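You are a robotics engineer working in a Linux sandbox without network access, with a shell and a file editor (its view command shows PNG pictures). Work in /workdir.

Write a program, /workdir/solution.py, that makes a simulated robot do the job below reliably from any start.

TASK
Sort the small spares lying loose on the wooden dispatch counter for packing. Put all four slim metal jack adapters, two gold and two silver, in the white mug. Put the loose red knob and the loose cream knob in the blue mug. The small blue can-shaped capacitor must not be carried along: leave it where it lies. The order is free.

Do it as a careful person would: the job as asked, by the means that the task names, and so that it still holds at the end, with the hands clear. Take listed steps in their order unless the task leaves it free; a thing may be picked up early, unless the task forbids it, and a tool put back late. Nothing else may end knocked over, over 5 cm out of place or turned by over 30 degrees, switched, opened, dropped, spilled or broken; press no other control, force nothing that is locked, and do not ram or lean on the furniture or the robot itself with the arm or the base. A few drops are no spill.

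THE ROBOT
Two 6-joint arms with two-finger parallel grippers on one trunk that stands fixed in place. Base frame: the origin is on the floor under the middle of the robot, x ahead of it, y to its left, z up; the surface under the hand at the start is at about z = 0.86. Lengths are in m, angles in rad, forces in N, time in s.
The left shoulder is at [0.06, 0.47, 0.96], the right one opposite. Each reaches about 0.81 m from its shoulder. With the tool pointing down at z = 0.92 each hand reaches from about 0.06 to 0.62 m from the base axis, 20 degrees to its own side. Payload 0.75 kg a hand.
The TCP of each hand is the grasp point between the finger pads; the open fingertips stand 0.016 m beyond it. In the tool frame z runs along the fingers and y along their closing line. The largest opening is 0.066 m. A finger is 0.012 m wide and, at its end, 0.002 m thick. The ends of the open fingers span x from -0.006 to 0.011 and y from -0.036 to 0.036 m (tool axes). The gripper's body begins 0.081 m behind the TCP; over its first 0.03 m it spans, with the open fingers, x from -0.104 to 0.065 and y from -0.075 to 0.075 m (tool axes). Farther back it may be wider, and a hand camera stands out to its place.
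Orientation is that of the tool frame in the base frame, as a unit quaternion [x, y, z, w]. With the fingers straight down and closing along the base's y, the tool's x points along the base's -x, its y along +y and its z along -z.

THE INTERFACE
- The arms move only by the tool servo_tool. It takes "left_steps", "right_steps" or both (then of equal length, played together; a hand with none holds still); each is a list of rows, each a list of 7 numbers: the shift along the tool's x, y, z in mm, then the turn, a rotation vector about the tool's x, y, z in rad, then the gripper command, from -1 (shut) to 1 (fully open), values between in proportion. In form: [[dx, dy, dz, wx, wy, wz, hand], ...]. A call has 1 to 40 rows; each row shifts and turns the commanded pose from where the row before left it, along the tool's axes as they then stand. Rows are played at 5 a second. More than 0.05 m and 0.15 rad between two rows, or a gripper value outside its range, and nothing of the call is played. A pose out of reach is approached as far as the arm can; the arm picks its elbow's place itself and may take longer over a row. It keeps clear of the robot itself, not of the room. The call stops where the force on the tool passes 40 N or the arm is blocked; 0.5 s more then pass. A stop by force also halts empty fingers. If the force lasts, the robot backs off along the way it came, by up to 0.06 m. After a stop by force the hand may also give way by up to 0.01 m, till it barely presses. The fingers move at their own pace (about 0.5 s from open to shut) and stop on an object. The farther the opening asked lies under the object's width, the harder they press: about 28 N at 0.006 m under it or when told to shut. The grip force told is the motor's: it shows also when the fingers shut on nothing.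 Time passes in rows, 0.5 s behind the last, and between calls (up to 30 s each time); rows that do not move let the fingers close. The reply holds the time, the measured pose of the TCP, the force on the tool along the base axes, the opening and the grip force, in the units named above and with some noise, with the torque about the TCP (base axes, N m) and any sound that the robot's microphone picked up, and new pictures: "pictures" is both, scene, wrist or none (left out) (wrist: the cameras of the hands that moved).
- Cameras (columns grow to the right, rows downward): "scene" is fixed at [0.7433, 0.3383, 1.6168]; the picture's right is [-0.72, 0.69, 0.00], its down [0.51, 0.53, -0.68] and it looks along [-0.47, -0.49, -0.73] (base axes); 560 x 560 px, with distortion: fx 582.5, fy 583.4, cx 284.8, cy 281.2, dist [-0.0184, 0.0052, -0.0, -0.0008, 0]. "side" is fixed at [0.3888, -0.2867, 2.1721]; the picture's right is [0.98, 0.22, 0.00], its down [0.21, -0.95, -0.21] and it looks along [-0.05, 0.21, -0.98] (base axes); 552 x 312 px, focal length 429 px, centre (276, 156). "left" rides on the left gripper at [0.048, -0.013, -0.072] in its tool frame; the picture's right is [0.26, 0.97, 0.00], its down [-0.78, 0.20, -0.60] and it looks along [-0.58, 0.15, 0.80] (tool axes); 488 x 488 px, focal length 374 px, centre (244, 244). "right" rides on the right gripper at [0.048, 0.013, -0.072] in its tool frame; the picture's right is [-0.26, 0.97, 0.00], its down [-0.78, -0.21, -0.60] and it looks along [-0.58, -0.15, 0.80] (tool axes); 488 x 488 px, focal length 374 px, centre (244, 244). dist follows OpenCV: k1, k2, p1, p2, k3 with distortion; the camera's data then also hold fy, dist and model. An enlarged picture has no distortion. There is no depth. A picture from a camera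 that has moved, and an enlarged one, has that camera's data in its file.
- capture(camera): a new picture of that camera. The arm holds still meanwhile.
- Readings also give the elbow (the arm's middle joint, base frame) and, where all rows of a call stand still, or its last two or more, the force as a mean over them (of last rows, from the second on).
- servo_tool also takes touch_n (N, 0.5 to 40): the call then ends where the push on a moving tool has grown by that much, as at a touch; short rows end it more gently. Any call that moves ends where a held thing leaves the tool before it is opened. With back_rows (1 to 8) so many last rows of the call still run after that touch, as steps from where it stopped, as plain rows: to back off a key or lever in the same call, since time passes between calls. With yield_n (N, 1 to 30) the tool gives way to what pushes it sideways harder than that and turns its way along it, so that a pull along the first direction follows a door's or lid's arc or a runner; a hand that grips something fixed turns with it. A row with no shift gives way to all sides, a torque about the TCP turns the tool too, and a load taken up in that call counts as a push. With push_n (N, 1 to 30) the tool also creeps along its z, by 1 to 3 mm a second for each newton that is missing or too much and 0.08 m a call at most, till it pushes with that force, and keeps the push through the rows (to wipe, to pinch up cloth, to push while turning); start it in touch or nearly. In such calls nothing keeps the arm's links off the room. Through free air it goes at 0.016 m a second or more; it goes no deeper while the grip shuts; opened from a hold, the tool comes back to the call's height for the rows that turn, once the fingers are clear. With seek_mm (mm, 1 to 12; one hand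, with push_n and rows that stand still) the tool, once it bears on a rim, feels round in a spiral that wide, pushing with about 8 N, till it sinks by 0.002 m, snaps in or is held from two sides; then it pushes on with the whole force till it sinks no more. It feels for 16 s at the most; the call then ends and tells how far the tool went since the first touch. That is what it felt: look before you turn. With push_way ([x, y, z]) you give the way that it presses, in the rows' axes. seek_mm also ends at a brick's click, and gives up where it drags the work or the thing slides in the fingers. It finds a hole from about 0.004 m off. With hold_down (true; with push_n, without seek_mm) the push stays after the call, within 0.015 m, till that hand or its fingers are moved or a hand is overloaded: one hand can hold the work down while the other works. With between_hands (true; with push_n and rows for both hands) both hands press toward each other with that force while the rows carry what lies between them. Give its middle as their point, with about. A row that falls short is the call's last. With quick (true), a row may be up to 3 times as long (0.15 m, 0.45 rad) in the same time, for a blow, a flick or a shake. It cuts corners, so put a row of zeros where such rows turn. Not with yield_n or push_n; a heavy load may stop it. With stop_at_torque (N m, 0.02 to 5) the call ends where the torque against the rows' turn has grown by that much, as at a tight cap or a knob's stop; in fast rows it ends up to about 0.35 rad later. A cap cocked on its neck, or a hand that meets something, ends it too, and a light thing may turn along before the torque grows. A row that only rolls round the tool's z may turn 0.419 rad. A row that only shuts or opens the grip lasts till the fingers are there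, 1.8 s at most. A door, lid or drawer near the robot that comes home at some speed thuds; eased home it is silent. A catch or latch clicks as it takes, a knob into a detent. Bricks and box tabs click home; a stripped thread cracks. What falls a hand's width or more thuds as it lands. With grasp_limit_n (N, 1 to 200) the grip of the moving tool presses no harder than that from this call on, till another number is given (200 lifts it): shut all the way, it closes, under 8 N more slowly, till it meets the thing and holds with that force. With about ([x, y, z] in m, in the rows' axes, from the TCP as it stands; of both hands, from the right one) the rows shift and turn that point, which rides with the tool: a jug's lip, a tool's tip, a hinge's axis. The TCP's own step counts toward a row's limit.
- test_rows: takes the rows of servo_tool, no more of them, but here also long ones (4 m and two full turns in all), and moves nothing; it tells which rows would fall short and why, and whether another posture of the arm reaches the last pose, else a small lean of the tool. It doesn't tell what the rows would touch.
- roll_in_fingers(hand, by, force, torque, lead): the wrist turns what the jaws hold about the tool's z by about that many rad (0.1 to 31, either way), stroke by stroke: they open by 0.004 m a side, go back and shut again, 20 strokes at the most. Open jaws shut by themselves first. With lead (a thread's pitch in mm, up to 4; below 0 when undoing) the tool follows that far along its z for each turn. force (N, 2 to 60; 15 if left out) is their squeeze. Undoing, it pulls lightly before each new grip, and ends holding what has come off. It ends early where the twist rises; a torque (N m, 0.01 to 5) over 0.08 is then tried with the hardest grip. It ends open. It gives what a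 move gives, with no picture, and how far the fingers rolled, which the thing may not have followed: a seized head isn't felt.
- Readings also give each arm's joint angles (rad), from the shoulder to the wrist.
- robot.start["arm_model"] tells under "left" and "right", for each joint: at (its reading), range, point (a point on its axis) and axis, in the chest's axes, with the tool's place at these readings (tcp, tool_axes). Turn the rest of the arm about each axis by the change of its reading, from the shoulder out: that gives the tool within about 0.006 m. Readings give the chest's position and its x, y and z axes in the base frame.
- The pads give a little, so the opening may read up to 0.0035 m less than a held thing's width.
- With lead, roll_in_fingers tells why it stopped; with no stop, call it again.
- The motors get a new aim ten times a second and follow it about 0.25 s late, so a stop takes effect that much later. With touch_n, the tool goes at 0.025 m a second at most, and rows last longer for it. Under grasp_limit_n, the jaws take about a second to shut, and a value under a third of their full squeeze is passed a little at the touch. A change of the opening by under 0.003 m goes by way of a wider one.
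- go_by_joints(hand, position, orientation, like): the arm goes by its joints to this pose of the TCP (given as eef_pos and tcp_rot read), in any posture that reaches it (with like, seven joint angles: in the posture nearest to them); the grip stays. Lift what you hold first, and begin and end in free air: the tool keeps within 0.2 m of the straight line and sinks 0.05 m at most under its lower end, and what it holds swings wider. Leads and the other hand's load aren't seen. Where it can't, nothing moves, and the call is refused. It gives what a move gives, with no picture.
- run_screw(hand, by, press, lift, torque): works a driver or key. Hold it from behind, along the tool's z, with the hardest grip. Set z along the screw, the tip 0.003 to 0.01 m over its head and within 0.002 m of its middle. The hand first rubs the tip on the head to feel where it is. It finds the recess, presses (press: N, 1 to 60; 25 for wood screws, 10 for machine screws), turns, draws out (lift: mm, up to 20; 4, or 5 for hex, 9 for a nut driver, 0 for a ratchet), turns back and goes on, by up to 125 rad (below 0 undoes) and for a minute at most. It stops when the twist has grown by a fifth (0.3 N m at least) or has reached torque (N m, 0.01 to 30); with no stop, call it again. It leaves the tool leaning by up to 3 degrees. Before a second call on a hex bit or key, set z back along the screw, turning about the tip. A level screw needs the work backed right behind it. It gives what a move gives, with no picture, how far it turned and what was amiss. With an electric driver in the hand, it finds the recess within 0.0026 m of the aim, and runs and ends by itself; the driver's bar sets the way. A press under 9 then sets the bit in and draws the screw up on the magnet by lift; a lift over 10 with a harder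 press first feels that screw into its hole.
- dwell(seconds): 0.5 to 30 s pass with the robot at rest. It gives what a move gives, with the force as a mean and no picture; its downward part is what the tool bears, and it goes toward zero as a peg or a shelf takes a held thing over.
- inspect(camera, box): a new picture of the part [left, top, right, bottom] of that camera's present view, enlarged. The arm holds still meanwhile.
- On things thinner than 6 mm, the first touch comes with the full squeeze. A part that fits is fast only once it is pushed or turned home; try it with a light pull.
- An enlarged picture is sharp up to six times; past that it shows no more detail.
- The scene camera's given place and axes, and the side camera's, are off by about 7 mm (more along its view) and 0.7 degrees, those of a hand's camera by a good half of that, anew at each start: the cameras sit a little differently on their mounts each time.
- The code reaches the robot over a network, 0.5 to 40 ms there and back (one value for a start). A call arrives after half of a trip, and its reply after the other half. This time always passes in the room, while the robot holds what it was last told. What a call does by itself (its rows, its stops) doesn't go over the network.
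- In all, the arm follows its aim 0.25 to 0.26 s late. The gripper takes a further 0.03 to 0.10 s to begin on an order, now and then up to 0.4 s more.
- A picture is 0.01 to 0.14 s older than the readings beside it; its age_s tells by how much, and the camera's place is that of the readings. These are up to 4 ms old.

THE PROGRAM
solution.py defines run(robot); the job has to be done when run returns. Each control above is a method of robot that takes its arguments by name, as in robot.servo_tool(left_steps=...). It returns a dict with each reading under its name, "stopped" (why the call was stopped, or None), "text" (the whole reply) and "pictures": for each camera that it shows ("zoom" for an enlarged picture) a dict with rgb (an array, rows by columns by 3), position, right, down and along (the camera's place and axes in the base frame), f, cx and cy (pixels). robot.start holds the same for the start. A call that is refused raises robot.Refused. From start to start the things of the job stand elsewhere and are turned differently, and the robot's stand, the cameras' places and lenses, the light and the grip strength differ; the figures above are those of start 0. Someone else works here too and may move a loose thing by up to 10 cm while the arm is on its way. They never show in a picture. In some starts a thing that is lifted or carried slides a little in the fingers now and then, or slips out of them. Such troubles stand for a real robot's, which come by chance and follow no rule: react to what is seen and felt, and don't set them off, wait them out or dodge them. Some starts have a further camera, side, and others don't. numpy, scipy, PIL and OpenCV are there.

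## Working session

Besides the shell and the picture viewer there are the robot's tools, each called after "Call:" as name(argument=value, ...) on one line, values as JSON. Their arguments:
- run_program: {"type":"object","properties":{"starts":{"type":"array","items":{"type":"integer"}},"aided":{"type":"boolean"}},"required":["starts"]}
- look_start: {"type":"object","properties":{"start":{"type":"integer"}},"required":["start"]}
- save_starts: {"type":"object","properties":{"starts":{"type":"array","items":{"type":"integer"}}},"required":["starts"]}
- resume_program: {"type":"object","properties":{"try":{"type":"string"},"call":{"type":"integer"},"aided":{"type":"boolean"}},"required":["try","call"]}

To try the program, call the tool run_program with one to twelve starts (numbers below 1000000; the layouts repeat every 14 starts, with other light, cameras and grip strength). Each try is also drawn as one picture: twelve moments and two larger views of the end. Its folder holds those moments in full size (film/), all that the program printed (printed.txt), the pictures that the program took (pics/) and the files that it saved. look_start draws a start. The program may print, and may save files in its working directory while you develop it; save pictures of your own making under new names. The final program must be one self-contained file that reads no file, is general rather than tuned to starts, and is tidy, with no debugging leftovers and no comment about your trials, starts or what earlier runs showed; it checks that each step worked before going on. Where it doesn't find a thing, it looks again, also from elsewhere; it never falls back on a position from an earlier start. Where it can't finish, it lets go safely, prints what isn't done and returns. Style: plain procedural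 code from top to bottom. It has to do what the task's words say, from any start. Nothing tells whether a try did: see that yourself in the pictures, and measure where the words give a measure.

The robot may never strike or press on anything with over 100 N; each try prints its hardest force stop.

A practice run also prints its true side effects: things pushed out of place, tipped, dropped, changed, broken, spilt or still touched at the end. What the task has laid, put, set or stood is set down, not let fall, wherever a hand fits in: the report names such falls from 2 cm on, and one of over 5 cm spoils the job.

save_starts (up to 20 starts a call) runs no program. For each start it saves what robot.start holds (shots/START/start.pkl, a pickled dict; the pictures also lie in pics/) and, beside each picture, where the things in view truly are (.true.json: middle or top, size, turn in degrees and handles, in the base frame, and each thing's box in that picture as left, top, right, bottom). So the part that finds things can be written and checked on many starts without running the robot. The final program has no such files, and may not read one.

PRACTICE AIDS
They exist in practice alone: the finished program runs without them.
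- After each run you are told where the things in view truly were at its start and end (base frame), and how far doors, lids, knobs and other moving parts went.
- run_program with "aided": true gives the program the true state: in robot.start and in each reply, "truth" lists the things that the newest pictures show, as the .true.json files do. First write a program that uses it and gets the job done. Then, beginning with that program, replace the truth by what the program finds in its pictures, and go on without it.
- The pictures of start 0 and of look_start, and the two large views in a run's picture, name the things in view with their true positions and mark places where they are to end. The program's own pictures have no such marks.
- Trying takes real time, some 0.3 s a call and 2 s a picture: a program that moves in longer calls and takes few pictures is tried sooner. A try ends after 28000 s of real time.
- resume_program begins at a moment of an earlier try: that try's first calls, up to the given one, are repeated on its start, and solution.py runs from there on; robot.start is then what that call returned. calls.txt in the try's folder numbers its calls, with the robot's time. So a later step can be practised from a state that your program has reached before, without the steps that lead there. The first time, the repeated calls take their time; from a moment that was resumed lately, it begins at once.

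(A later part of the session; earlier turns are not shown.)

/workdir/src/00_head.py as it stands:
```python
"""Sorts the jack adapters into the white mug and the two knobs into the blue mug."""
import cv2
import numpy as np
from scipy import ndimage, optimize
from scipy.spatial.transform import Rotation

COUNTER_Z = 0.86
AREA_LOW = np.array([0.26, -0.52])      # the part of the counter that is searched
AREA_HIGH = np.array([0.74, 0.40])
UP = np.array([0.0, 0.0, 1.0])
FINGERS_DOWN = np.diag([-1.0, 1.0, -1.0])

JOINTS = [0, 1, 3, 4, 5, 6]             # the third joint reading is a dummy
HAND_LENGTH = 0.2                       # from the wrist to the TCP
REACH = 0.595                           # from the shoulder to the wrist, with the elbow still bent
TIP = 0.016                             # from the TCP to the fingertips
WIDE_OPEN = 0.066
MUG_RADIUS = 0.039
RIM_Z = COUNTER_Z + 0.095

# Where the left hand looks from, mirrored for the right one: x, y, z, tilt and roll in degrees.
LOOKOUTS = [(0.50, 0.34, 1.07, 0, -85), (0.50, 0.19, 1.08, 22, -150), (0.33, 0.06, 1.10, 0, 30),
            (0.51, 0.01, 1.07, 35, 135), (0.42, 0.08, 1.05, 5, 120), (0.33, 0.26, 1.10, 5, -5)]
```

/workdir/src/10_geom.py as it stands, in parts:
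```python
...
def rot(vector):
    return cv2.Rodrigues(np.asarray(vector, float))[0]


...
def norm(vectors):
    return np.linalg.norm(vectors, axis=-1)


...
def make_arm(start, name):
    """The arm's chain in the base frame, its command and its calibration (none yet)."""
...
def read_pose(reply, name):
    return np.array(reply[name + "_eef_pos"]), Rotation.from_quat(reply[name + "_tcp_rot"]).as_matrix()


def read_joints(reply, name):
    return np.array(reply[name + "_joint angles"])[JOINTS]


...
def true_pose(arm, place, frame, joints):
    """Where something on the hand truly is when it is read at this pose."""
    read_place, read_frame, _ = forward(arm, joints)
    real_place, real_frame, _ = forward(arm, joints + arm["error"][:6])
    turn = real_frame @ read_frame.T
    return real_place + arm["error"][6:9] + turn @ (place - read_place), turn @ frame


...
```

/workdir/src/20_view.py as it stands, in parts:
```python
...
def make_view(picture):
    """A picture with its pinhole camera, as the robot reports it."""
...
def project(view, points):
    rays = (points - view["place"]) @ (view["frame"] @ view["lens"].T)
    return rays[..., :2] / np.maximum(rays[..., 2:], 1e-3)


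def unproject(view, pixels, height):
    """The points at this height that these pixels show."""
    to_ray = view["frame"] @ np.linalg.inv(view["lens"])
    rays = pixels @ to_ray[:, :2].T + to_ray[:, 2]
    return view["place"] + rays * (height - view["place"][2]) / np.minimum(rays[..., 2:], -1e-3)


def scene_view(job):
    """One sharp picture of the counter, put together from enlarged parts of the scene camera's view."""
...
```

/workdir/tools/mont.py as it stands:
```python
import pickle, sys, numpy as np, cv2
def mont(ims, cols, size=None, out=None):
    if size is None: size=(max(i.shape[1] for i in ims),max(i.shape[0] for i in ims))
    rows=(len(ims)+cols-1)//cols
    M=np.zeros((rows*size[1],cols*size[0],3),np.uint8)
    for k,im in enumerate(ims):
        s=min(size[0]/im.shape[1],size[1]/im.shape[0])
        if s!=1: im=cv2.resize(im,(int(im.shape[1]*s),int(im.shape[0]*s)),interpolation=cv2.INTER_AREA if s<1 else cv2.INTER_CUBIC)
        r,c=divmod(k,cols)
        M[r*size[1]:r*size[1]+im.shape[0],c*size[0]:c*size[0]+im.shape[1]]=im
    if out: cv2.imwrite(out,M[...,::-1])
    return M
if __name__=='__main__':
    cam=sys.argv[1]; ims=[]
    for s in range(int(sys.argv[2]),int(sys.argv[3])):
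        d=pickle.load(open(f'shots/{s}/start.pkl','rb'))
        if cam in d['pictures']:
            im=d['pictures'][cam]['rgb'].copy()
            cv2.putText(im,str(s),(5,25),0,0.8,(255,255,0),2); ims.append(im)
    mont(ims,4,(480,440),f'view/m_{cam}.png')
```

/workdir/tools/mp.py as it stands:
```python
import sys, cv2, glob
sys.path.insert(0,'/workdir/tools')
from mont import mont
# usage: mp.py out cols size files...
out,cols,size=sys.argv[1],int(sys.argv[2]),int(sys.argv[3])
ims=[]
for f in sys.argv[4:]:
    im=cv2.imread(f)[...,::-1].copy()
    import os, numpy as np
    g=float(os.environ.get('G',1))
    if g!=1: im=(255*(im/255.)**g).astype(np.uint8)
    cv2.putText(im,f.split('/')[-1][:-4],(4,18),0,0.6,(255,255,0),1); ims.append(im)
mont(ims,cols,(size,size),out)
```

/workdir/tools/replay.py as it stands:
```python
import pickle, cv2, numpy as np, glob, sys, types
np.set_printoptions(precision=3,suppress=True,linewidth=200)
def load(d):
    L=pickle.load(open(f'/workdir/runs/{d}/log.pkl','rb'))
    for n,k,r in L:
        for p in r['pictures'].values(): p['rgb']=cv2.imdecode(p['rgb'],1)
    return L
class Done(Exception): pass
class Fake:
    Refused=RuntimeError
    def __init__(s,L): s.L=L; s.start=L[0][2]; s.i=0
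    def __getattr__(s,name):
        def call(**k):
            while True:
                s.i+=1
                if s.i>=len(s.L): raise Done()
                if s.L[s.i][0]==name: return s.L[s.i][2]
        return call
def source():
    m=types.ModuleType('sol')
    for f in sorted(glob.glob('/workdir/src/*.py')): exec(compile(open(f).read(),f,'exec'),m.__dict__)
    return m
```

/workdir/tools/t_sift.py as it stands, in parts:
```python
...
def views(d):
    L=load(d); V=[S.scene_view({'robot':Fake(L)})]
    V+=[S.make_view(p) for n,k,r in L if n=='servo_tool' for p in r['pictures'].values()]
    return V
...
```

Call:
run_program(starts=[28,29,30,31,32,34,35], aided=true)

```text
start 28: the program ran to its end; ended at 56 s after 22 calls; force stops 0; side effects: none; picture: runs/006_start28/film.png
truly, at the start (base frame, m): jack adapter middle [0.43, -0.134, 0.866], turned -72.0 degrees; mug middle [0.584, -0.12, 0.907], turned 27.0 degrees; jack adapter middle [0.49, -0.082, 0.866], turned 175.0 degrees; jack adapter middle [0.343, -0.263, 0.866], turned -100.0 degrees; jack adapter middle [0.33, -0.041, 0.866], turned 46.0 degrees; spare knob middle [0.459, 0.014, 0.869], turned -90.0 degrees; mug middle [0.58, 0.047, 0.907], turned -45.0 degrees; spare knob middle [0.428, 0.113, 0.869], turned -27.0 degrees; capacitor middle [0.365, 0.083, 0.869], turned 17.0 degrees; rubber stamp middle [0.41, 0.23, 0.896], turned 90.0 degrees; tape box middle [0.43, -0.388, 0.87], turned 94.0 degrees; scale tare button middle [0.584, 0.25, 0.909], slid to -0.0 (shut 0.0, open 0.004); ink pad middle [0.41, 0.37, 0.866], turned 93.0 degrees
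truly, at the end (base frame, m): jack adapter middle [0.43, -0.134, 0.866], turned -72.0 degrees; mug middle [0.584, -0.12, 0.907], turned 27.0 degrees; jack adapter middle [0.49, -0.082, 0.866], turned 175.0 degrees; jack adapter middle [0.343, -0.263, 0.866], turned -100.0 degrees; jack adapter middle [0.33, -0.041, 0.866], turned 46.0 degrees; spare knob middle [0.459, 0.014, 0.869], turned -90.0 degrees; mug middle [0.58, 0.047, 0.907], turned -45.0 degrees; spare knob middle [0.428, 0.113, 0.869], turned -27.0 degrees; capacitor middle [0.365, 0.083, 0.869], turned 17.0 degrees; tape box middle [0.43, -0.388, 0.87], turned 94.0 degrees; ink pad middle [0.41, 0.37, 0.866], turned 93.0 degrees; dispatch card middle [0.41, 0.65, 0.86], turned 90.0 degrees; compact disc case middle [0.43, -0.67, 0.865], turned 100.0 degrees; wrapper power switch middle [0.537, -0.56, 0.899], turned to -0.0 degrees (shut 0.0, open 38.0); wrapper seal button middle [0.546, -0.62, 0.903], slid to -0.0 (shut 0.0, open 0.004); rubber stamp middle [0.41, 0.23, 0.896], turned 90.0 degrees
truly, parts that move: scale tare button slides from 0 (shut) to 4 (open) mm: -0 at the start, -0 to -0 on the way, -0 at the end; top shirt drawer slides from 0 (shut) to 368 (open) mm: 0 at the start, 0 to 0 on the way, 0 at the end; rewinder feed reel turns from 0 (shut) to 360 (open) degrees: 0 at the start, 0 to 0 on the way, 0 at the end; top label drawer slides from 0 (shut) to 368 (open) mm: 0 at the start, 0 to 0 on the way, 0 at the end; rewinder crank turns from 0 (shut) to 360 (open) degrees: 0 at the start, 0 to 0 on the way, 0 at the end; shrink wrapper hood turns from 0 (shut) to 70 (open) degrees: -0 at the start, -0 to -0 on the way, -0 at the end; wrapper power switch turns from 0 (shut)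 to 38 (open) degrees: -0 at the start, -0 to -0 on the way, -0 at the end; wrapper seal button slides from 0 (shut) to 4 (open) mm: -0 at the start, -0 to -0 on the way, -0 at the end

start 29: the program ran to its end; ended at 53 s after 20 calls; force stops 0; side effects: none; picture: runs/006_start29/film.png
truly, at the start (base frame, m): jack adapter middle [0.479, -0.24, 0.866], turned -1.0 degrees; mug middle [0.579, -0.242, 0.907], turned 31.0 degrees; jack adapter middle [0.467, -0.321, 0.866], turned -76.0 degrees; jack adapter middle [0.41, -0.247, 0.866], turned 121.0 degrees; jack adapter middle [0.343, -0.184, 0.866], turned 140.0 degrees; spare knob middle [0.377, 0.003, 0.869], turned 51.0 degrees; mug middle [0.556, -0.08, 0.907], turned -45.0 degrees; spare knob middle [0.559, 0.045, 0.869], turned -57.0 degrees; capacitor middle [0.436, -0.086, 0.869], turned 137.0 degrees; ink pad middle [0.41, 0.37, 0.866], turned 93.0 degrees; dispatch card middle [0.41, 0.65, 0.86], turned 90.0 degrees; rubber stamp middle [0.41, 0.23, 0.896], turned 90.0 degrees; tape box middle [0.43, -0.464, 0.87], turned 94.0 degrees
truly, at the end (base frame, m): jack adapter middle [0.479, -0.24, 0.866], turned -1.0 degrees; mug middle [0.579, -0.242, 0.907], turned 31.0 degrees; jack adapter middle [0.467, -0.321, 0.866], turned -76.0 degrees; jack adapter middle [0.41, -0.247, 0.866], turned 121.0 degrees; jack adapter middle [0.343, -0.184, 0.866], turned 140.0 degrees; spare knob middle [0.377, 0.003, 0.869], turned 51.0 degrees; mug middle [0.556, -0.08, 0.907], turned -45.0 degrees; spare knob middle [0.559, 0.045, 0.869], turned -57.0 degrees; capacitor middle [0.436, -0.086, 0.869], turned 137.0 degrees; tape box middle [0.43, -0.464, 0.87], turned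 94.0 degrees; ink pad middle [0.41, 0.37, 0.866], turned 93.0 degrees; dispatch card middle [0.41, 0.65, 0.86], turned 90.0 degrees; compact disc case middle [0.43, -0.67, 0.865], turned 100.0 degrees; wrapper power switch middle [0.537, -0.56, 0.899], turned to -0.0 degrees (shut 0.0, open 38.0); wrapper seal button middle [0.546, -0.62, 0.903], slid to -0.0 (shut 0.0, open 0.004); rubber stamp middle [0.41, 0.23, 0.896], turned 90.0 degrees
truly, parts that move: top shirt drawer slides from 0 (shut) to 368 (open) mm: 0 at the start, 0 to 0 on the way, 0 at the end; wrapper power switch turns from 0 (shut) to 38 (open) degrees: -0 at the start, -0 to -0 on the way, -0 at the end; wrapper seal button slides from 0 (shut) to 4 (open) mm: -0 at the start, -0 to -0 on the way, -0 at the end; scale tare button slides from 0 (shut) to 4 (open) mm: -0 at the start, -0 to -0 on the way, -0 at the end; rewinder feed reel turns from 0 (shut) to 360 (open) degrees: 0 at the start, 0 to 0 on the way, 0 at the end; rewinder crank turns from 0 (shut) to 360 (open) degrees: 0 at the start, 0 to 0 on the way, 0 at the end

start 30: the program ran to its end; ended at 56 s after 22 calls; force stops 0; side effects: none; picture: runs/006_start30/film.png
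truly, at the start (base frame, m): jack adapter middle [0.396, -0.045, 0.866], turned -45.0 degrees; mug middle [0.549, -0.267, 0.907], turned 159.0 degrees; jack adapter middle [0.404, -0.235, 0.866], turned 86.0 degrees; jack adapter middle [0.429, -0.316, 0.866], turned 98.0 degrees; jack adapter middle [0.454, -0.169, 0.866], turned -122.0 degrees; spare knob middle [0.522, -0.14, 0.869], turned 137.0 degrees; mug middle [0.549, 0.058, 0.907], turned -85.0 degrees; spare knob middle [0.473, 0.04, 0.869], turned 172.0 degrees; capacitor middle [0.324, 0.093, 0.869], turned 149.0 degrees; rubber stamp middle [0.41, 0.23, 0.896], turned 90.0 degrees; tape box middle [0.43, -0.44, 0.87], turned 94.0 degrees; scale tare button middle [0.584, 0.25, 0.909], slid to -0.0 (shut 0.0, open 0.004); ink pad middle [0.41, 0.37, 0.866], turned 93.0 degrees; wrapper power switch middle [0.537, -0.56, 0.899], turned to -0.0 degrees (shut 0.0, open 38.0); rewinder crank middle [0.736, -0.31, 1.015], turned to 0.0 degrees (shut 0.0, open 360.0)
truly, at the end (base frame, m): jack adapter middle [0.396, -0.045, 0.866], turned -45.0 degrees; mug middle [0.549, -0.267, 0.907], turned 159.0 degrees; jack adapter middle [0.404, -0.235, 0.866], turned 86.0 degrees; jack adapter middle [0.429, -0.316, 0.866], turned 98.0 degrees; jack adapter middle [0.454, -0.169, 0.866], turned -122.0 degrees; spare knob middle [0.522, -0.14, 0.869], turned 137.0 degrees; mug middle [0.549, 0.058, 0.907], turned -85.0 degrees; spare knob middle [0.473, 0.04, 0.869], turned 172.0 degrees; capacitor middle [0.324, 0.093, 0.869], turned 149.0 degrees; tape box middle [0.43, -0.44, 0.87], turned 94.0 degrees; ink pad middle [0.41, 0.37, 0.866], turned 93.0 degrees; compact disc case middle [0.43, -0.67, 0.865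], turned 100.0 degrees; wrapper power switch middle [0.537, -0.56, 0.899], turned to -0.0 degrees (shut 0.0, open 38.0); wrapper seal button middle [0.546, -0.62, 0.903], slid to -0.0 (shut 0.0, open 0.004); rubber stamp middle [0.41, 0.23, 0.896], turned 90.0 degrees; scale tare button middle [0.584, 0.25, 0.909], slid to -0.0 (shut 0.0, open 0.004)
truly, parts that move: scale tare button slides from 0 (shut) to 4 (open) mm: -0 at the start, -0 to -0 on the way, -0 at the end; wrapper power switch turns from 0 (shut) to 38 (open) degrees: -0 at the start, -0 to -0 on the way, -0 at the end; rewinder crank turns from 0 (shut) to 360 (open) degrees: 0 at the start, 0 to 0 on the way, 0 at the end; top shirt drawer slides from 0 (shut) to 368 (open) mm: 0 at the start, 0 to 0 on the way, 0 at the end; rewinder feed reel turns from 0 (shut) to 360 (open) degrees: 0 at the start, 0 to 0 on the way, 0 at the end; top label drawer slides from 0 (shut) to 368 (open) mm: 0 at the start, 0 to 0 on the way, 0 at the end; shrink wrapper hood turns from 0 (shut) to 70 (open) degrees: -0 at the start, -0 to -0 on the way, -0 at the end; wrapper seal button slides from 0 (shut) to 4 (open) mm: -0 at the start, -0 to -0 on the way, -0 at the end

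start 31: the program ran to its end; ended at 53 s after 20 calls; force stops 0; side effects: none; picture: runs/006_start31/film.png
truly, at the start (base frame, m): jack adapter middle [0.349, -0.144, 0.866], turned 41.0 degrees; mug middle [0.57, -0.25, 0.907], turned 96.0 degrees; jack adapter middle [0.35, -0.295, 0.866], turned 107.0 degrees; jack adapter middle [0.353, -0.226, 0.866], turned 90.0 degrees; jack adapter middle [0.397, -0.061, 0.866], turned 135.0 degrees; spare knob middle [0.436, -0.201, 0.869], turned -14.0 degrees; mug middle [0.576, -0.068, 0.907], turned 2.0 degrees; spare knob middle [0.464, -0.028, 0.869], turned 54.0 degrees; capacitor middle [0.368, 0.014, 0.869], turned 97.0 degrees; ink pad middle [0.41, 0.37, 0.866], turned 93.0 degrees; tape box middle [0.43, -0.426, 0.87], turned 94.0 degrees; dispatch card middle [0.41, 0.65, 0.86], turned 90.0 degrees; rubber stamp middle [0.41, 0.23, 0.896], turned 90.0 degrees; scale tare button middle [0.584, 0.25, 0.909], slid to -0.0 (shut 0.0, open 0.004)
truly, at the end (base frame, m): jack adapter middle [0.349, -0.144, 0.866], turned 41.0 degrees; mug middle [0.57, -0.25, 0.907], turned 96.0 degrees; jack adapter middle [0.35, -0.295, 0.866], turned 107.0 degrees; jack adapter middle [0.353, -0.226, 0.866], turned 90.0 degrees; jack adapter middle [0.397, -0.061, 0.866], turned 135.0 degrees; spare knob middle [0.436, -0.201, 0.869], turned -14.0 degrees; mug middle [0.576, -0.068, 0.907], turned 2.0 degrees; spare knob middle [0.464, -0.028, 0.869], turned 54.0 degrees; capacitor middle [0.368, 0.014, 0.869], turned 97.0 degrees; tape box middle [0.43, -0.426, 0.87], turned 94.0 degrees; ink pad middle [0.41, 0.37, 0.866], turned 93.0 degrees; dispatch card middle [0.41, 0.65, 0.86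], turned 90.0 degrees; compact disc case middle [0.43, -0.67, 0.865], turned 100.0 degrees; wrapper power switch middle [0.537, -0.56, 0.899], turned to -0.0 degrees (shut 0.0, open 38.0); wrapper seal button middle [0.546, -0.62, 0.903], slid to -0.0 (shut 0.0, open 0.004); rubber stamp middle [0.41, 0.23, 0.896], turned 90.0 degrees
truly, parts that move: scale tare button slides from 0 (shut) to 4 (open) mm: -0 at the start, -0 to -0 on the way, -0 at the end; top shirt drawer slides from 0 (shut) to 368 (open) mm: 0 at the start, 0 to 0 on the way, 0 at the end; printer print button slides from 0 (shut) to 4 (open) mm: -0 at the start, -0 to -0 on the way, -0 at the end; rewinder feed reel turns from 0 (shut) to 360 (open) degrees: 0 at the start, 0 to 0 on the way, 0 at the end; top label drawer slides from 0 (shut) to 368 (open) mm: 0 at the start, 0 to 0 on the way, 0 at the end; rewinder crank turns from 0 (shut) to 360 (open) degrees: 0 at the start, 0 to 0 on the way, 0 at the end; shrink wrapper hood turns from 0 (shut) to 70 (open) degrees: -0 at the start, -0 to -0 on the way, -0 at the end; wrapper power switch turns from 0 (shut) to 38 (open) degrees: -0 at the start, -0 to -0 on the way, -0 at the end

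start 32: the program ran to its end; ended at 54 s after 20 calls; force stops 0; side effects: none; picture: runs/006_start32/film.png
truly, at the start (base frame, m): jack adapter middle [0.453, -0.157, 0.866], turned 29.0 degrees; mug middle [0.571, -0.243, 0.907], turned 0.0 degrees; jack adapter middle [0.395, -0.163, 0.866], turned -17.0 degrees; jack adapter middle [0.468, -0.214, 0.866], turned 69.0 degrees; jack adapter middle [0.331, -0.245, 0.866], turned -171.0 degrees; spare knob middle [0.347, -0.088, 0.869], turned 49.0 degrees; mug middle [0.573, 0.047, 0.907], turned -35.0 degrees; spare knob middle [0.467, 0.091, 0.869], turned -129.0 degrees; capacitor middle [0.34, 0.078, 0.869], turned 159.0 degrees; ink pad middle [0.41, 0.37, 0.866], turned 93.0 degrees; dispatch card middle [0.41, 0.65, 0.86], turned 90.0 degrees; rubber stamp middle [0.41, 0.23, 0.896], turned 90.0 degrees; tape box middle [0.43, -0.453, 0.87], turned 94.0 degrees; scale tare button middle [0.584, 0.25, 0.909], slid to -0.0 (shut 0.0, open 0.004)
truly, at the end (base frame, m): jack adapter middle [0.453, -0.157, 0.866], turned 29.0 degrees; mug middle [0.571, -0.243, 0.907], turned 0.0 degrees; jack adapter middle [0.395, -0.163, 0.866], turned -17.0 degrees; jack adapter middle [0.468, -0.214, 0.866], turned 69.0 degrees; jack adapter middle [0.331, -0.245, 0.866], turned -171.0 degrees; spare knob middle [0.347, -0.088, 0.869], turned 49.0 degrees; mug middle [0.573, 0.047, 0.907], turned -35.0 degrees; spare knob middle [0.467, 0.091, 0.869], turned -129.0 degrees; capacitor middle [0.34, 0.078, 0.869], turned 159.0 degrees; tape box middle [0.43, -0.453, 0.87], turned 94.0 degrees; ink pad middle [0.41, 0.37, 0.866], turned 93.0 degrees; dispatch card middle [0.41,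 0.65, 0.86], turned 90.0 degrees; compact disc case middle [0.43, -0.67, 0.865], turned 100.0 degrees; wrapper power switch middle [0.537, -0.56, 0.899], turned to -0.0 degrees (shut 0.0, open 38.0); wrapper seal button middle [0.546, -0.62, 0.903], slid to -0.0 (shut 0.0, open 0.004); rubber stamp middle [0.41, 0.23, 0.896], turned 90.0 degrees
truly, parts that move: scale tare button slides from 0 (shut) to 4 (open) mm: -0 at the start, -0 to -0 on the way, -0 at the end; top shirt drawer slides from 0 (shut) to 368 (open) mm: 0 at the start, 0 to 0 on the way, 0 at the end; wrapper power switch turns from 0 (shut) to 38 (open) degrees: -0 at the start, -0 to -0 on the way, -0 at the end; rewinder feed reel turns from 0 (shut) to 360 (open) degrees: 0 at the start, 0 to 0 on the way, 0 at the end; rewinder crank turns from 0 (shut) to 360 (open) degrees: 0 at the start, 0 to 0 on the way, 0 at the end; top label drawer slides from 0 (shut) to 368 (open) mm: 0 at the start, 0 to 0 on the way, 0 at the end; shrink wrapper hood turns from 0 (shut) to 70 (open) degrees: -0 at the start, -0 to -0 on the way, -0 at the end; wrapper seal button slides from 0 (shut) to 4 (open) mm: -0 at the start, -0 to -0 on the way, -0 at the end

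start 34: the program ran to its end; ended at 54 s after 22 calls; force stops 0; side effects: none; picture: runs/006_start34/film.png
truly, at the start (base frame, m): jack adapter middle [0.471, -0.192, 0.866], turned -25.0 degrees; mug middle [0.554, -0.212, 0.907], turned 105.0 degrees; jack adapter middle [0.361, -0.33, 0.866], turned -18.0 degrees; jack adapter middle [0.334, -0.234, 0.866], turned -178.0 degrees; jack adapter middle [0.384, -0.103, 0.866], turned 166.0 degrees; spare knob middle [0.475, -0.04, 0.869], turned -40.0 degrees; mug middle [0.576, -0.052, 0.907], turned -38.0 degrees; spare knob middle [0.428, 0.124, 0.869], turned -115.0 degrees; capacitor middle [0.42, 0.033, 0.869], turned 113.0 degrees; ink pad middle [0.41, 0.37, 0.866], turned 93.0 degrees; dispatch card middle [0.41, 0.65, 0.86], turned 90.0 degrees; rubber stamp middle [0.41, 0.23, 0.896], turned 90.0 degrees; tape box middle [0.43, -0.478, 0.87], turned 94.0 degrees
truly, at the end (base frame, m): jack adapter middle [0.471, -0.192, 0.866], turned -25.0 degrees; mug middle [0.554, -0.212, 0.907], turned 105.0 degrees; jack adapter middle [0.361, -0.33, 0.866], turned -18.0 degrees; jack adapter middle [0.334, -0.234, 0.866], turned -178.0 degrees; jack adapter middle [0.384, -0.103, 0.866], turned 166.0 degrees; spare knob middle [0.475, -0.04, 0.869], turned -40.0 degrees; mug middle [0.576, -0.052, 0.907], turned -38.0 degrees; spare knob middle [0.428, 0.124, 0.869], turned -115.0 degrees; capacitor middle [0.42, 0.033, 0.869], turned 113.0 degrees; tape box middle [0.43, -0.478, 0.87], turned 94.0 degrees; ink pad middle [0.41, 0.37, 0.866], turned 93.0 degrees; dispatch card middle [0.41, 0.65, 0.86], turned 90.0 degrees; compact disc case middle [0.43, -0.67, 0.865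], turned 100.0 degrees; wrapper power switch middle [0.537, -0.56, 0.899], turned to -0.0 degrees (shut 0.0, open 38.0); wrapper seal button middle [0.546, -0.62, 0.903], slid to -0.0 (shut 0.0, open 0.004); rubber stamp middle [0.41, 0.23, 0.896], turned 90.0 degrees
truly, parts that move: top shirt drawer slides from 0 (shut) to 368 (open) mm: 0 at the start, 0 to 0 on the way, 0 at the end; wrapper power switch turns from 0 (shut) to 38 (open) degrees: -0 at the start, -0 to -0 on the way, -0 at the end; wrapper seal button slides from 0 (shut) to 4 (open) mm: -0 at the start, -0 to -0 on the way, -0 at the end; scale tare button slides from 0 (shut) to 4 (open) mm: -0 at the start, -0 to -0 on the way, -0 at the end; rewinder feed reel turns from 0 (shut) to 360 (open) degrees: 0 at the start, 0 to 0 on the way, 0 at the end; rewinder crank turns from 0 (shut) to 360 (open) degrees: 0 at the start, 0 to 0 on the way, 0 at the end

start 35: the program ran to its end; ended at 55 s after 20 calls; force stops 0; side effects: none; picture: runs/006_start35/film.png
truly, at the start (base frame, m): jack adapter middle [0.54, -0.124, 0.866], turned -61.0 degrees; mug middle [0.62, -0.19, 0.907], turned -90.0 degrees; jack adapter middle [0.455, -0.155, 0.866], turned -112.0 degrees; jack adapter middle [0.388, -0.158, 0.866], turned 144.0 degrees; jack adapter middle [0.379, -0.031, 0.866], turned 160.0 degrees; spare knob middle [0.437, 0.117, 0.869], turned 122.0 degrees; mug middle [0.547, -0.007, 0.907], turned -8.0 degrees; spare knob middle [0.38, 0.121, 0.869], turned 175.0 degrees; capacitor middle [0.442, -0.006, 0.869], turned -37.0 degrees; rubber stamp middle [0.46, 0.18, 0.896], turned 90.0 degrees; tape box middle [0.48, -0.369, 0.87], turned 94.0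 degrees; ink pad middle [0.46, 0.32, 0.866], turned 93.0 degrees; scale tare button middle [0.634, 0.2, 0.909], slid to -0.0 (shut 0.0, open 0.004)
truly, at the end (base frame, m): jack adapter middle [0.54, -0.124, 0.866], turned -61.0 degrees; mug middle [0.62, -0.19, 0.907], turned -90.0 degrees; jack adapter middle [0.455, -0.155, 0.866], turned -112.0 degrees; jack adapter middle [0.388, -0.158, 0.866], turned 144.0 degrees; jack adapter middle [0.379, -0.031, 0.866], turned 160.0 degrees; spare knob middle [0.437, 0.117, 0.869], turned 122.0 degrees; mug middle [0.547, -0.007, 0.907], turned -8.0 degrees; spare knob middle [0.38, 0.121, 0.869], turned 175.0 degrees; capacitor middle [0.442, -0.006, 0.869], turned -37.0 degrees; dispatch card middle [0.46, 0.6, 0.86], turned 90.0 degrees; tape box middle [0.48, -0.369, 0.87], turned 94.0 degrees; ink pad middle [0.46, 0.32, 0.866], turned 93.0 degrees; compact disc case middle [0.48, -0.72, 0.865], turned 100.0 degrees; wrapper power switch middle [0.587, -0.61, 0.899], turned to -0.0 degrees (shut 0.0, open 38.0); wrapper seal button middle [0.596, -0.67, 0.903], slid to -0.0 (shut 0.0, open 0.004); rubber stamp middle [0.46, 0.18, 0.896], turned 90.0 degrees
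truly, parts that move: scale tare button slides from 0 (shut) to 4 (open) mm: -0 at the start, -0 to -0 on the way, -0 at the end; top shirt drawer slides from 0 (shut) to 368 (open) mm: 0 at the start, 0 to 0 on the way, 0 at the end; rewinder feed reel turns from 0 (shut) to 360 (open) degrees: 0 at the start, 0 to 0 on the way, 0 at the end; rewinder crank turns from 0 (shut) to 360 (open) degrees: 0 at the start, 0 to 0 on the way, 0 at the end; wrapper power switch turns from 0 (shut) to 38 (open) degrees: -0 at the start, -0 to -0 on the way, -0 at the end; wrapper seal button slides from 0 (shut) to 4 (open) mm: -0 at the start, -0 to -0 on the way, -0 at the end
```

```bash
cd /workdir && cat runs/006_start28/printed.txt | head -30 && ls runs/006_start28/pics | head -50 && python3 tools/mp.py view/a.png 4 360 $(ls runs/006_start28/pics/*left.png runs/006_start28/pics/*right.png | grep -v 000_)
```

```text
left [-1.4  2.6  0. ] [ 0.276  0.356  1.049  0.016  1.735 -1.485]
left [ 2.8 -0.2 -9.3] [ 0.56   0.33   1.133  0.009  1.309 -2.616]
left [0.2 1.7 4.7] [ 0.986  0.571  0.574 -0.002  1.976  0.522]
left [-1.7  1.5  2. ] [0.794 0.7   0.585 0.007 1.246 2.349]
left [  4.8  -2.3 -14.1] [0.82  0.661 0.656 0.003 1.752 2.101]
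left [ 2.7 -2.6 -3.5] [ 0.656 -0.096  1.564  0.009  1.59  -0.087]
right [-0.4 -2.7  0.3] [ 0.276  0.365  1.035  0.012  1.744 -1.491]
right [  1.6  -0.6 -11. ] [ 0.56   0.337  1.124  0.01   1.326 -2.616]
right [ 0.8 -2.1  2.5] [0.983 0.569 0.586 0.003 1.969 0.518]
right [-2.2  1.1  1.2] [0.798 0.712 0.565 0.007 1.253 2.351]
right [  3.9   2.6 -15.6] [0.822 0.665 0.654 0.005 1.759 2.098]
right [ 2.9  2.7 -4.8] [ 0.658 -0.089  1.56   0.007  1.597 -0.087]
real 110 cpu 1
                                                                                                                                                                                                                                                                                                                                                                                                                                                                                                                                                                                                                                                                                                                                                                                                                                                                                                                                                                                                                                                                                                                                                                                                                                                                                                                                                                                                                                                                                                                                                                                                                                                                                                                                                                                                                                                                                                                                                                                                         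                                                                                                                                                                                                                                                                                                                                                                                                                                                                                                                                                                                                                                                                                                                                                                                                                                                                                                                                                                                                                                                                                                               
000_left.json
000_left.png
000_right.json
000_right.png
000_scene.json
000_scene.png
000_side.json
000_side.png
004_zoom.json
004_zoom.png
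005_zoom.json
005_zoom.png
006_zoom.json
006_zoom.png
007_zoom.json
007_zoom.png
008_zoom.json
008_zoom.png
009_zoom.json
009_zoom.png
010_left.json
010_left.png
011_left.json
011_left.png
013_left.json
013_left.png
015_left.json
015_left.png
016_left.json
016_left.png
018_left.json
018_left.png
021_right.json
021_right.png
022_right.json
022_right.png
024_right.json
024_right.png
026_right.json
026_right.png
027_right.json
027_right.png
029_right.json
029_right.png
```

View /workdir/view/a.png

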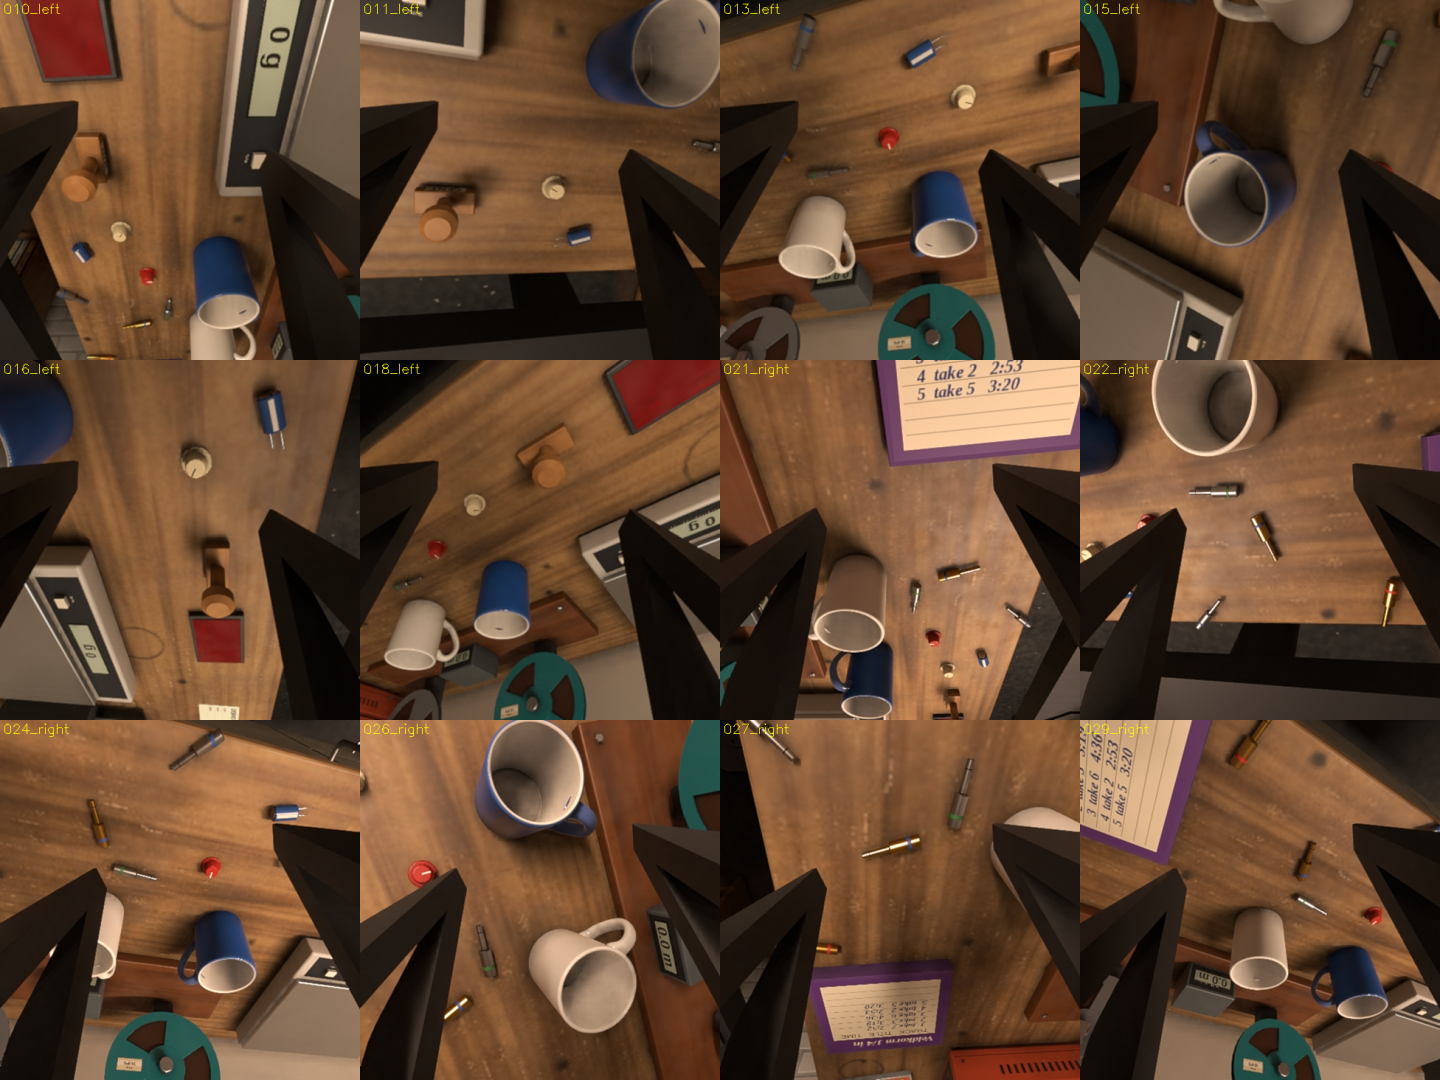

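```bash
cd /workdir && cat > tools/t_fing.py <<'EOF'
import sys; sys.path.insert(0,'/workdir/tools')
from replay import *; from mont import mont
S=source()
ims=[]
for d in ['006_start28','006_start31']:
    L=load(d)
    for nm in ('left','right'):
        P=[(r['pictures'][nm],r) for n,k,r in L if nm in r['pictures']]
        mx=np.max([p['rgb'] for p,r in P],axis=0)
        mx=(255*(mx/255.)**0.6).astype('u1')
        p,r=P[1]; v=S.make_view(p); pl,fr=S.read_pose(r,nm)
        print(nm,p['f'],p['rgb'].shape,r[nm+'_finger_gap'],(v['place']-pl)@fr)
        for s in (-1,1):
            pts=np.array([[x,s*y,0.016] for x in (-0.005,0.007) for y in (0.033,0.034)])
            uv=S.project(v,pl+pts@fr.T)
            c=uv.mean(0).astype(int)
            crop=cv2.resize(mx[c[1]-60:c[1]+60,c[0]-60:c[0]+60],None,fx=3,fy=3,interpolation=cv2.INTER_CUBIC)
            for u in uv: cv2.circle(crop,tuple(((u-c+60+.5)*3).astype(int)),2,(0,255,0),-1)
            ims.append(crop)
mont(ims,4,None,'view/a.png')
EOF
python3 tools/t_fing.py
```

```text
left 373.6 (488, 488, 3) 0.066 [ 0.048 -0.013 -0.072]
right 373.6 (488, 488, 3) 0.0661 [ 0.048  0.013 -0.072]
left 373.6 (488, 488, 3) 0.066 [ 0.048 -0.013 -0.072]
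right 373.6 (488, 488, 3) 0.0663 [ 0.049  0.013 -0.073]
```

View /workdir/view/a.png

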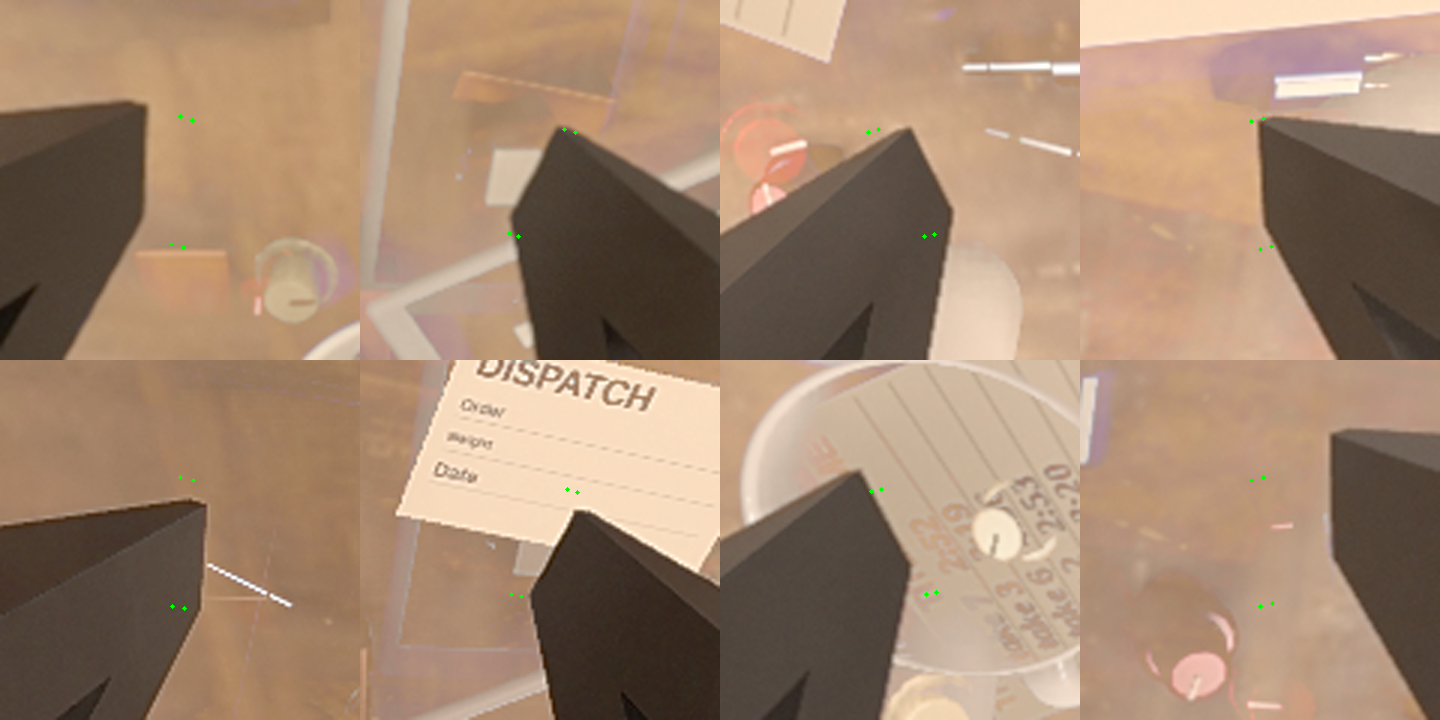

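```bash
cd /workdir && cat > src/30_calib.py <<'EOF'
# ---------------------------------------------------------------- calibration

def counter_grid(step, height, low=AREA_LOW, high=AREA_HIGH):
    xs, ys = np.arange(low[0], high[0], step), np.arange(low[1], high[1], step)
    return np.stack(np.broadcast_arrays(xs[:, None], ys, COUNTER_Z + height), axis=-1)


def sample(view, layer, points, outside=0):
    """What a layer of the view holds where these points (rows by columns) appear in it."""
    pixels = project(view, points).astype(np.float32)
    return cv2.remap(np.asarray(layer, np.float32), pixels, None, cv2.INTER_LINEAR, borderValue=[outside] * 4)


def blur(values, weights, width):
    weights = weights.astype(np.float32)
    total = cv2.GaussianBlur(weights, (0, 0), width)
    return cv2.GaussianBlur(values * weights, (0, 0), width) / (total + 1e-4)


def log_colours(rgb):
    """Redness, yellowness and brightness. The first two hardly change in a shadow."""
    red, green, blue = cv2.split(np.log(cv2.GaussianBlur(rgb.astype(np.float32), (0, 0), 0.8) + 4))
    return np.dstack([red - green, green - blue, green])


def wood_colour(views):
    """How the counter looks to the camera that took these views."""
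    colours = np.concatenate([log_colours(view["rgb"])[::3, ::3].reshape(-1, 3) for view in views])
    wood = np.array([0.36, 0.48, 4.6])
    for spread in ([0.2, 0.3, 1.0], [0.1, 0.2, 0.8], [0.07, 0.15, 0.7]):
        wood = np.median(colours[(abs(colours - wood) < spread).all(axis=1)], axis=0)
    return wood


def add_colours(view, wood):
    view["colours"] = log_colours(view["rgb"]) - wood.astype(np.float32)
    red, yellow, bright = cv2.split(view["colours"])
    view["wood"] = (abs(red) < 0.1) & (abs(yellow) < 0.22) & (bright > -0.85)


def add_grain(view):
    """Finds marks in the wood's grain, described as they look from straight above."""
    grid = counter_grid(0.001, 0)
    steep = norm(grid - view["place"]) < 2 * (view["place"][2] - COUNTER_Z)
    wood = ndimage.binary_erosion(sample(view, view["wood"], grid) > 0.5, iterations=3) & steep
    bright = sample(view, view["colours"][..., 2], grid)
    grain = np.clip(128 + 1200 * wood * (blur(bright, wood, 0.8) - blur(bright, wood, 5)), 0, 255).astype(np.uint8)
    sift = cv2.SIFT_create(nfeatures=1500, contrastThreshold=0.015, edgeThreshold=12)
    marks = sift.detect(grain, ndimage.binary_erosion(wood, iterations=3).astype(np.uint8))
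    upright = {mark.pt: cv2.KeyPoint(*mark.pt, max(mark.size, 4), 0) for mark in marks}
    marks, view["looks"] = sift.compute(grain, list(upright.values()))
    view["spots"] = np.array([mark.pt[::-1] for mark in marks]).reshape(-1, 2)
    view["marks"] = project(view, grid[0, 0] + 0.001 * np.pad(view["spots"], ((0, 0), (0, 1))))


def match_grain(first, second):
    """The pixels at which two views show the same marks, or None."""
    if min(len(first["spots"]), len(second["spots"])) < 12:
        return None
    near = (spatial.distance.cdist(first["spots"], second["spots"]) < 90).astype(np.uint8)
    pairs = np.array([(two[0].queryIdx, two[0].trainIdx)
                      for two in cv2.BFMatcher().knnMatch(first["looks"], second["looks"], 2, near)
                      if len(two) == 2 and two[0].distance < 0.8 * two[1].distance])
    if len(pairs) < 12:
        return None
    warp, fits = cv2.estimateAffine2D(first["spots"][pairs[:, 0]], second["spots"][pairs[:, 1]], ransacReprojThreshold=2.5)
    if warp is None or fits.sum() < 12 or abs(warp[:, :2] - np.eye(2)).max() > 0.3:
        return None
    pairs = pairs[fits[:, 0] > 0][::fits.sum() // 60 + 1]
    return first, first["marks"][pairs[:, 0]], second, second["marks"][pairs[:, 1]]


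def correct_view(job, view):
    """Puts the view's camera where the calibration says that it was."""
    place, frame = view["read"]
    error = view["arm"]["error"][9:] if "arm" in view else job["scene error"]
    view["place"], view["frame"] = place + frame @ error[:3], frame @ rot(error[3:])
    if "arm" in view:
        view["place"], view["frame"] = true_pose(view["arm"], view["place"], view["frame"], view["joints"])


def calibrate(job, views):
    """Finds the errors of the joints, the arms' feet and the cameras' mounts that make the views agree."""
    for view in views:
        add_grain(view)
    links = [match_grain(first, second) for index, first in enumerate(views) for second in views[:index]]
    links = [link for link in links if link]
    spread = np.repeat([0.01, 0.012, 0.035, 0.007, 0.004, 0.006, 0.035, 0.007, 0.004, 0.006], [3, 3, 6, 3, 3, 3, 6, 3, 3, 3])

    def misses(guess):
        job["scene error"], job["arms"][0]["error"], job["arms"][1]["error"] = np.split(guess * spread, [6, 21])
        for view in views:
            correct_view(job, view)
        pixels = np.concatenate([project(second, unproject(first, here, COUNTER_Z)) - there
                                 for first, here, second, there in links])
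        return np.r_[guess, (pixels / (1 + norm(pixels)[:, None] ** 2) ** 0.25).ravel()]

    fit = optimize.least_squares(misses, np.zeros(len(spread)), method="lm", ftol=1e-4, diff_step=1e-4, x_scale=1.0)
    job["links"] = links
    job["fit"] = fit
    return np.median(abs(misses(fit.x)))


EOF
sed -i 's/from scipy import ndimage, optimize/from scipy import ndimage, optimize, spatial/' src/00_head.py
cat > tools/t_cal.py <<'EOF'
import sys,time,pickle; sys.path.insert(0,'/workdir/tools')
from replay import *
S=source()
def survey(d):
    L=load(d); job={'robot':Fake(L),'reply':L[0][2]}
    job['arms']=[S.make_arm(L[0][2],n) for n in ('left','right')]
    V=[S.scene_view(job)]; S.add_colours(V[0],S.wood_colour(V))
    for arm in job['arms']:
        W=[]
        for n,k,r in L:
            if n=='servo_tool' and arm['name'] in r['pictures']:
                v=S.make_view(r['pictures'][arm['name']]); v.update(arm=arm,joints=S.read_joints(r,arm['name']),hand=S.read_pose(r,arm['name']),gap=r[arm['name']+'_finger_gap']); W.append(v)
        arm['wood']=S.wood_colour(W); arm['views']=W
        for v in W: S.add_colours(v,arm['wood'])
        V+=W
    T={}
    for n,k,r in L:
        for t in r.get('truth',[]) if isinstance(r.get('truth',[]),list) else r['truth']['things']: T[(t['name'],tuple(np.round(t['centre'],2)))]=t
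    return job,V,list(T.values())
if __name__=='__main__':
  for d in sys.argv[1:]:
    job,V,T=survey(d); t=time.process_time()
    res=S.calibrate(job,V)
    print(d,'res',round(res,2),'links',len(job['links']),'nfev',job['fit'].nfev,'cpu',round(time.process_time()-t,1))
    C=np.linalg.inv(job['fit'].jac.T@job['fit'].jac)
    for i,arm in enumerate(job['arms']):
        e=arm['error']; print('  ',np.degrees(e[:6]).round(1),(e[6:12]*1000).round(1),np.degrees(e[12:]).round(2), 'sd mount',(np.sqrt(np.diag(C))[6+15*i+9:6+15*i+12]*4).round(2))
    job.pop('robot'); job.pop('links'); job.pop('fit')
    pickle.dump((job,V,T),open(f'/tmp/cal_{d}.pkl','wb'))
EOF
python3 tools/t_cal.py 006_start28 006_start29 006_start30
```

```text
006_start28 res 0.3 links 76 nfev 16 cpu 4.4
   [ 2.6  0.5 -0.2 -3.5 -1.2 -2.8] [ 7.4  2.9  2.9  2.2 -1.   3.3] [-0.12 -0.06 -0.19] sd mount [0.31 0.16 0.1 ]
   [-0.8 -0.1  0.4 -1.8 -1.4 -1.4] [-13.6   3.2   2.3  -3.1   0.   -4.8] [0.07 0.37 0.19] sd mount [0.33 0.14 0.1 ]
006_start29 res 0.29 links 77 nfev 16 cpu 4.3
   [ 0.7 -0.3  0.3 -1.3  0.4 -0.1] [ 0.1 -1.1 -1.3  2.1  3.9 -3.4] [-0.02  0.25  0.25] sd mount [0.31 0.14 0.09]
   [-0.9 -0.4 -0.1  1.9  2.4 -2.8] [-1.6 -1.1 -2.5 -0.4 -0.2  0.5] [-0.26 -0.18  0.04] sd mount [0.31 0.14 0.11]
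006_start30 res 0.25 links 76 nfev 18 cpu 4.4
   [ 0.7  0.2 -0.5 -0.7 -3.2 -1.8] [ 2.3  1.8 -1.7 -0.4  2.9  1.8] [ 0.16 -0.01 -0.07] sd mount [0.29 0.15 0.11]
   [-0.7  0.1  0.1  1.  -3.5 -1.3] [-3.4 -0.7  1.9  0.1  1.5  0.8] [-0.3   0.18  0.  ] sd mount [0.3  0.14 0.1 ]
```

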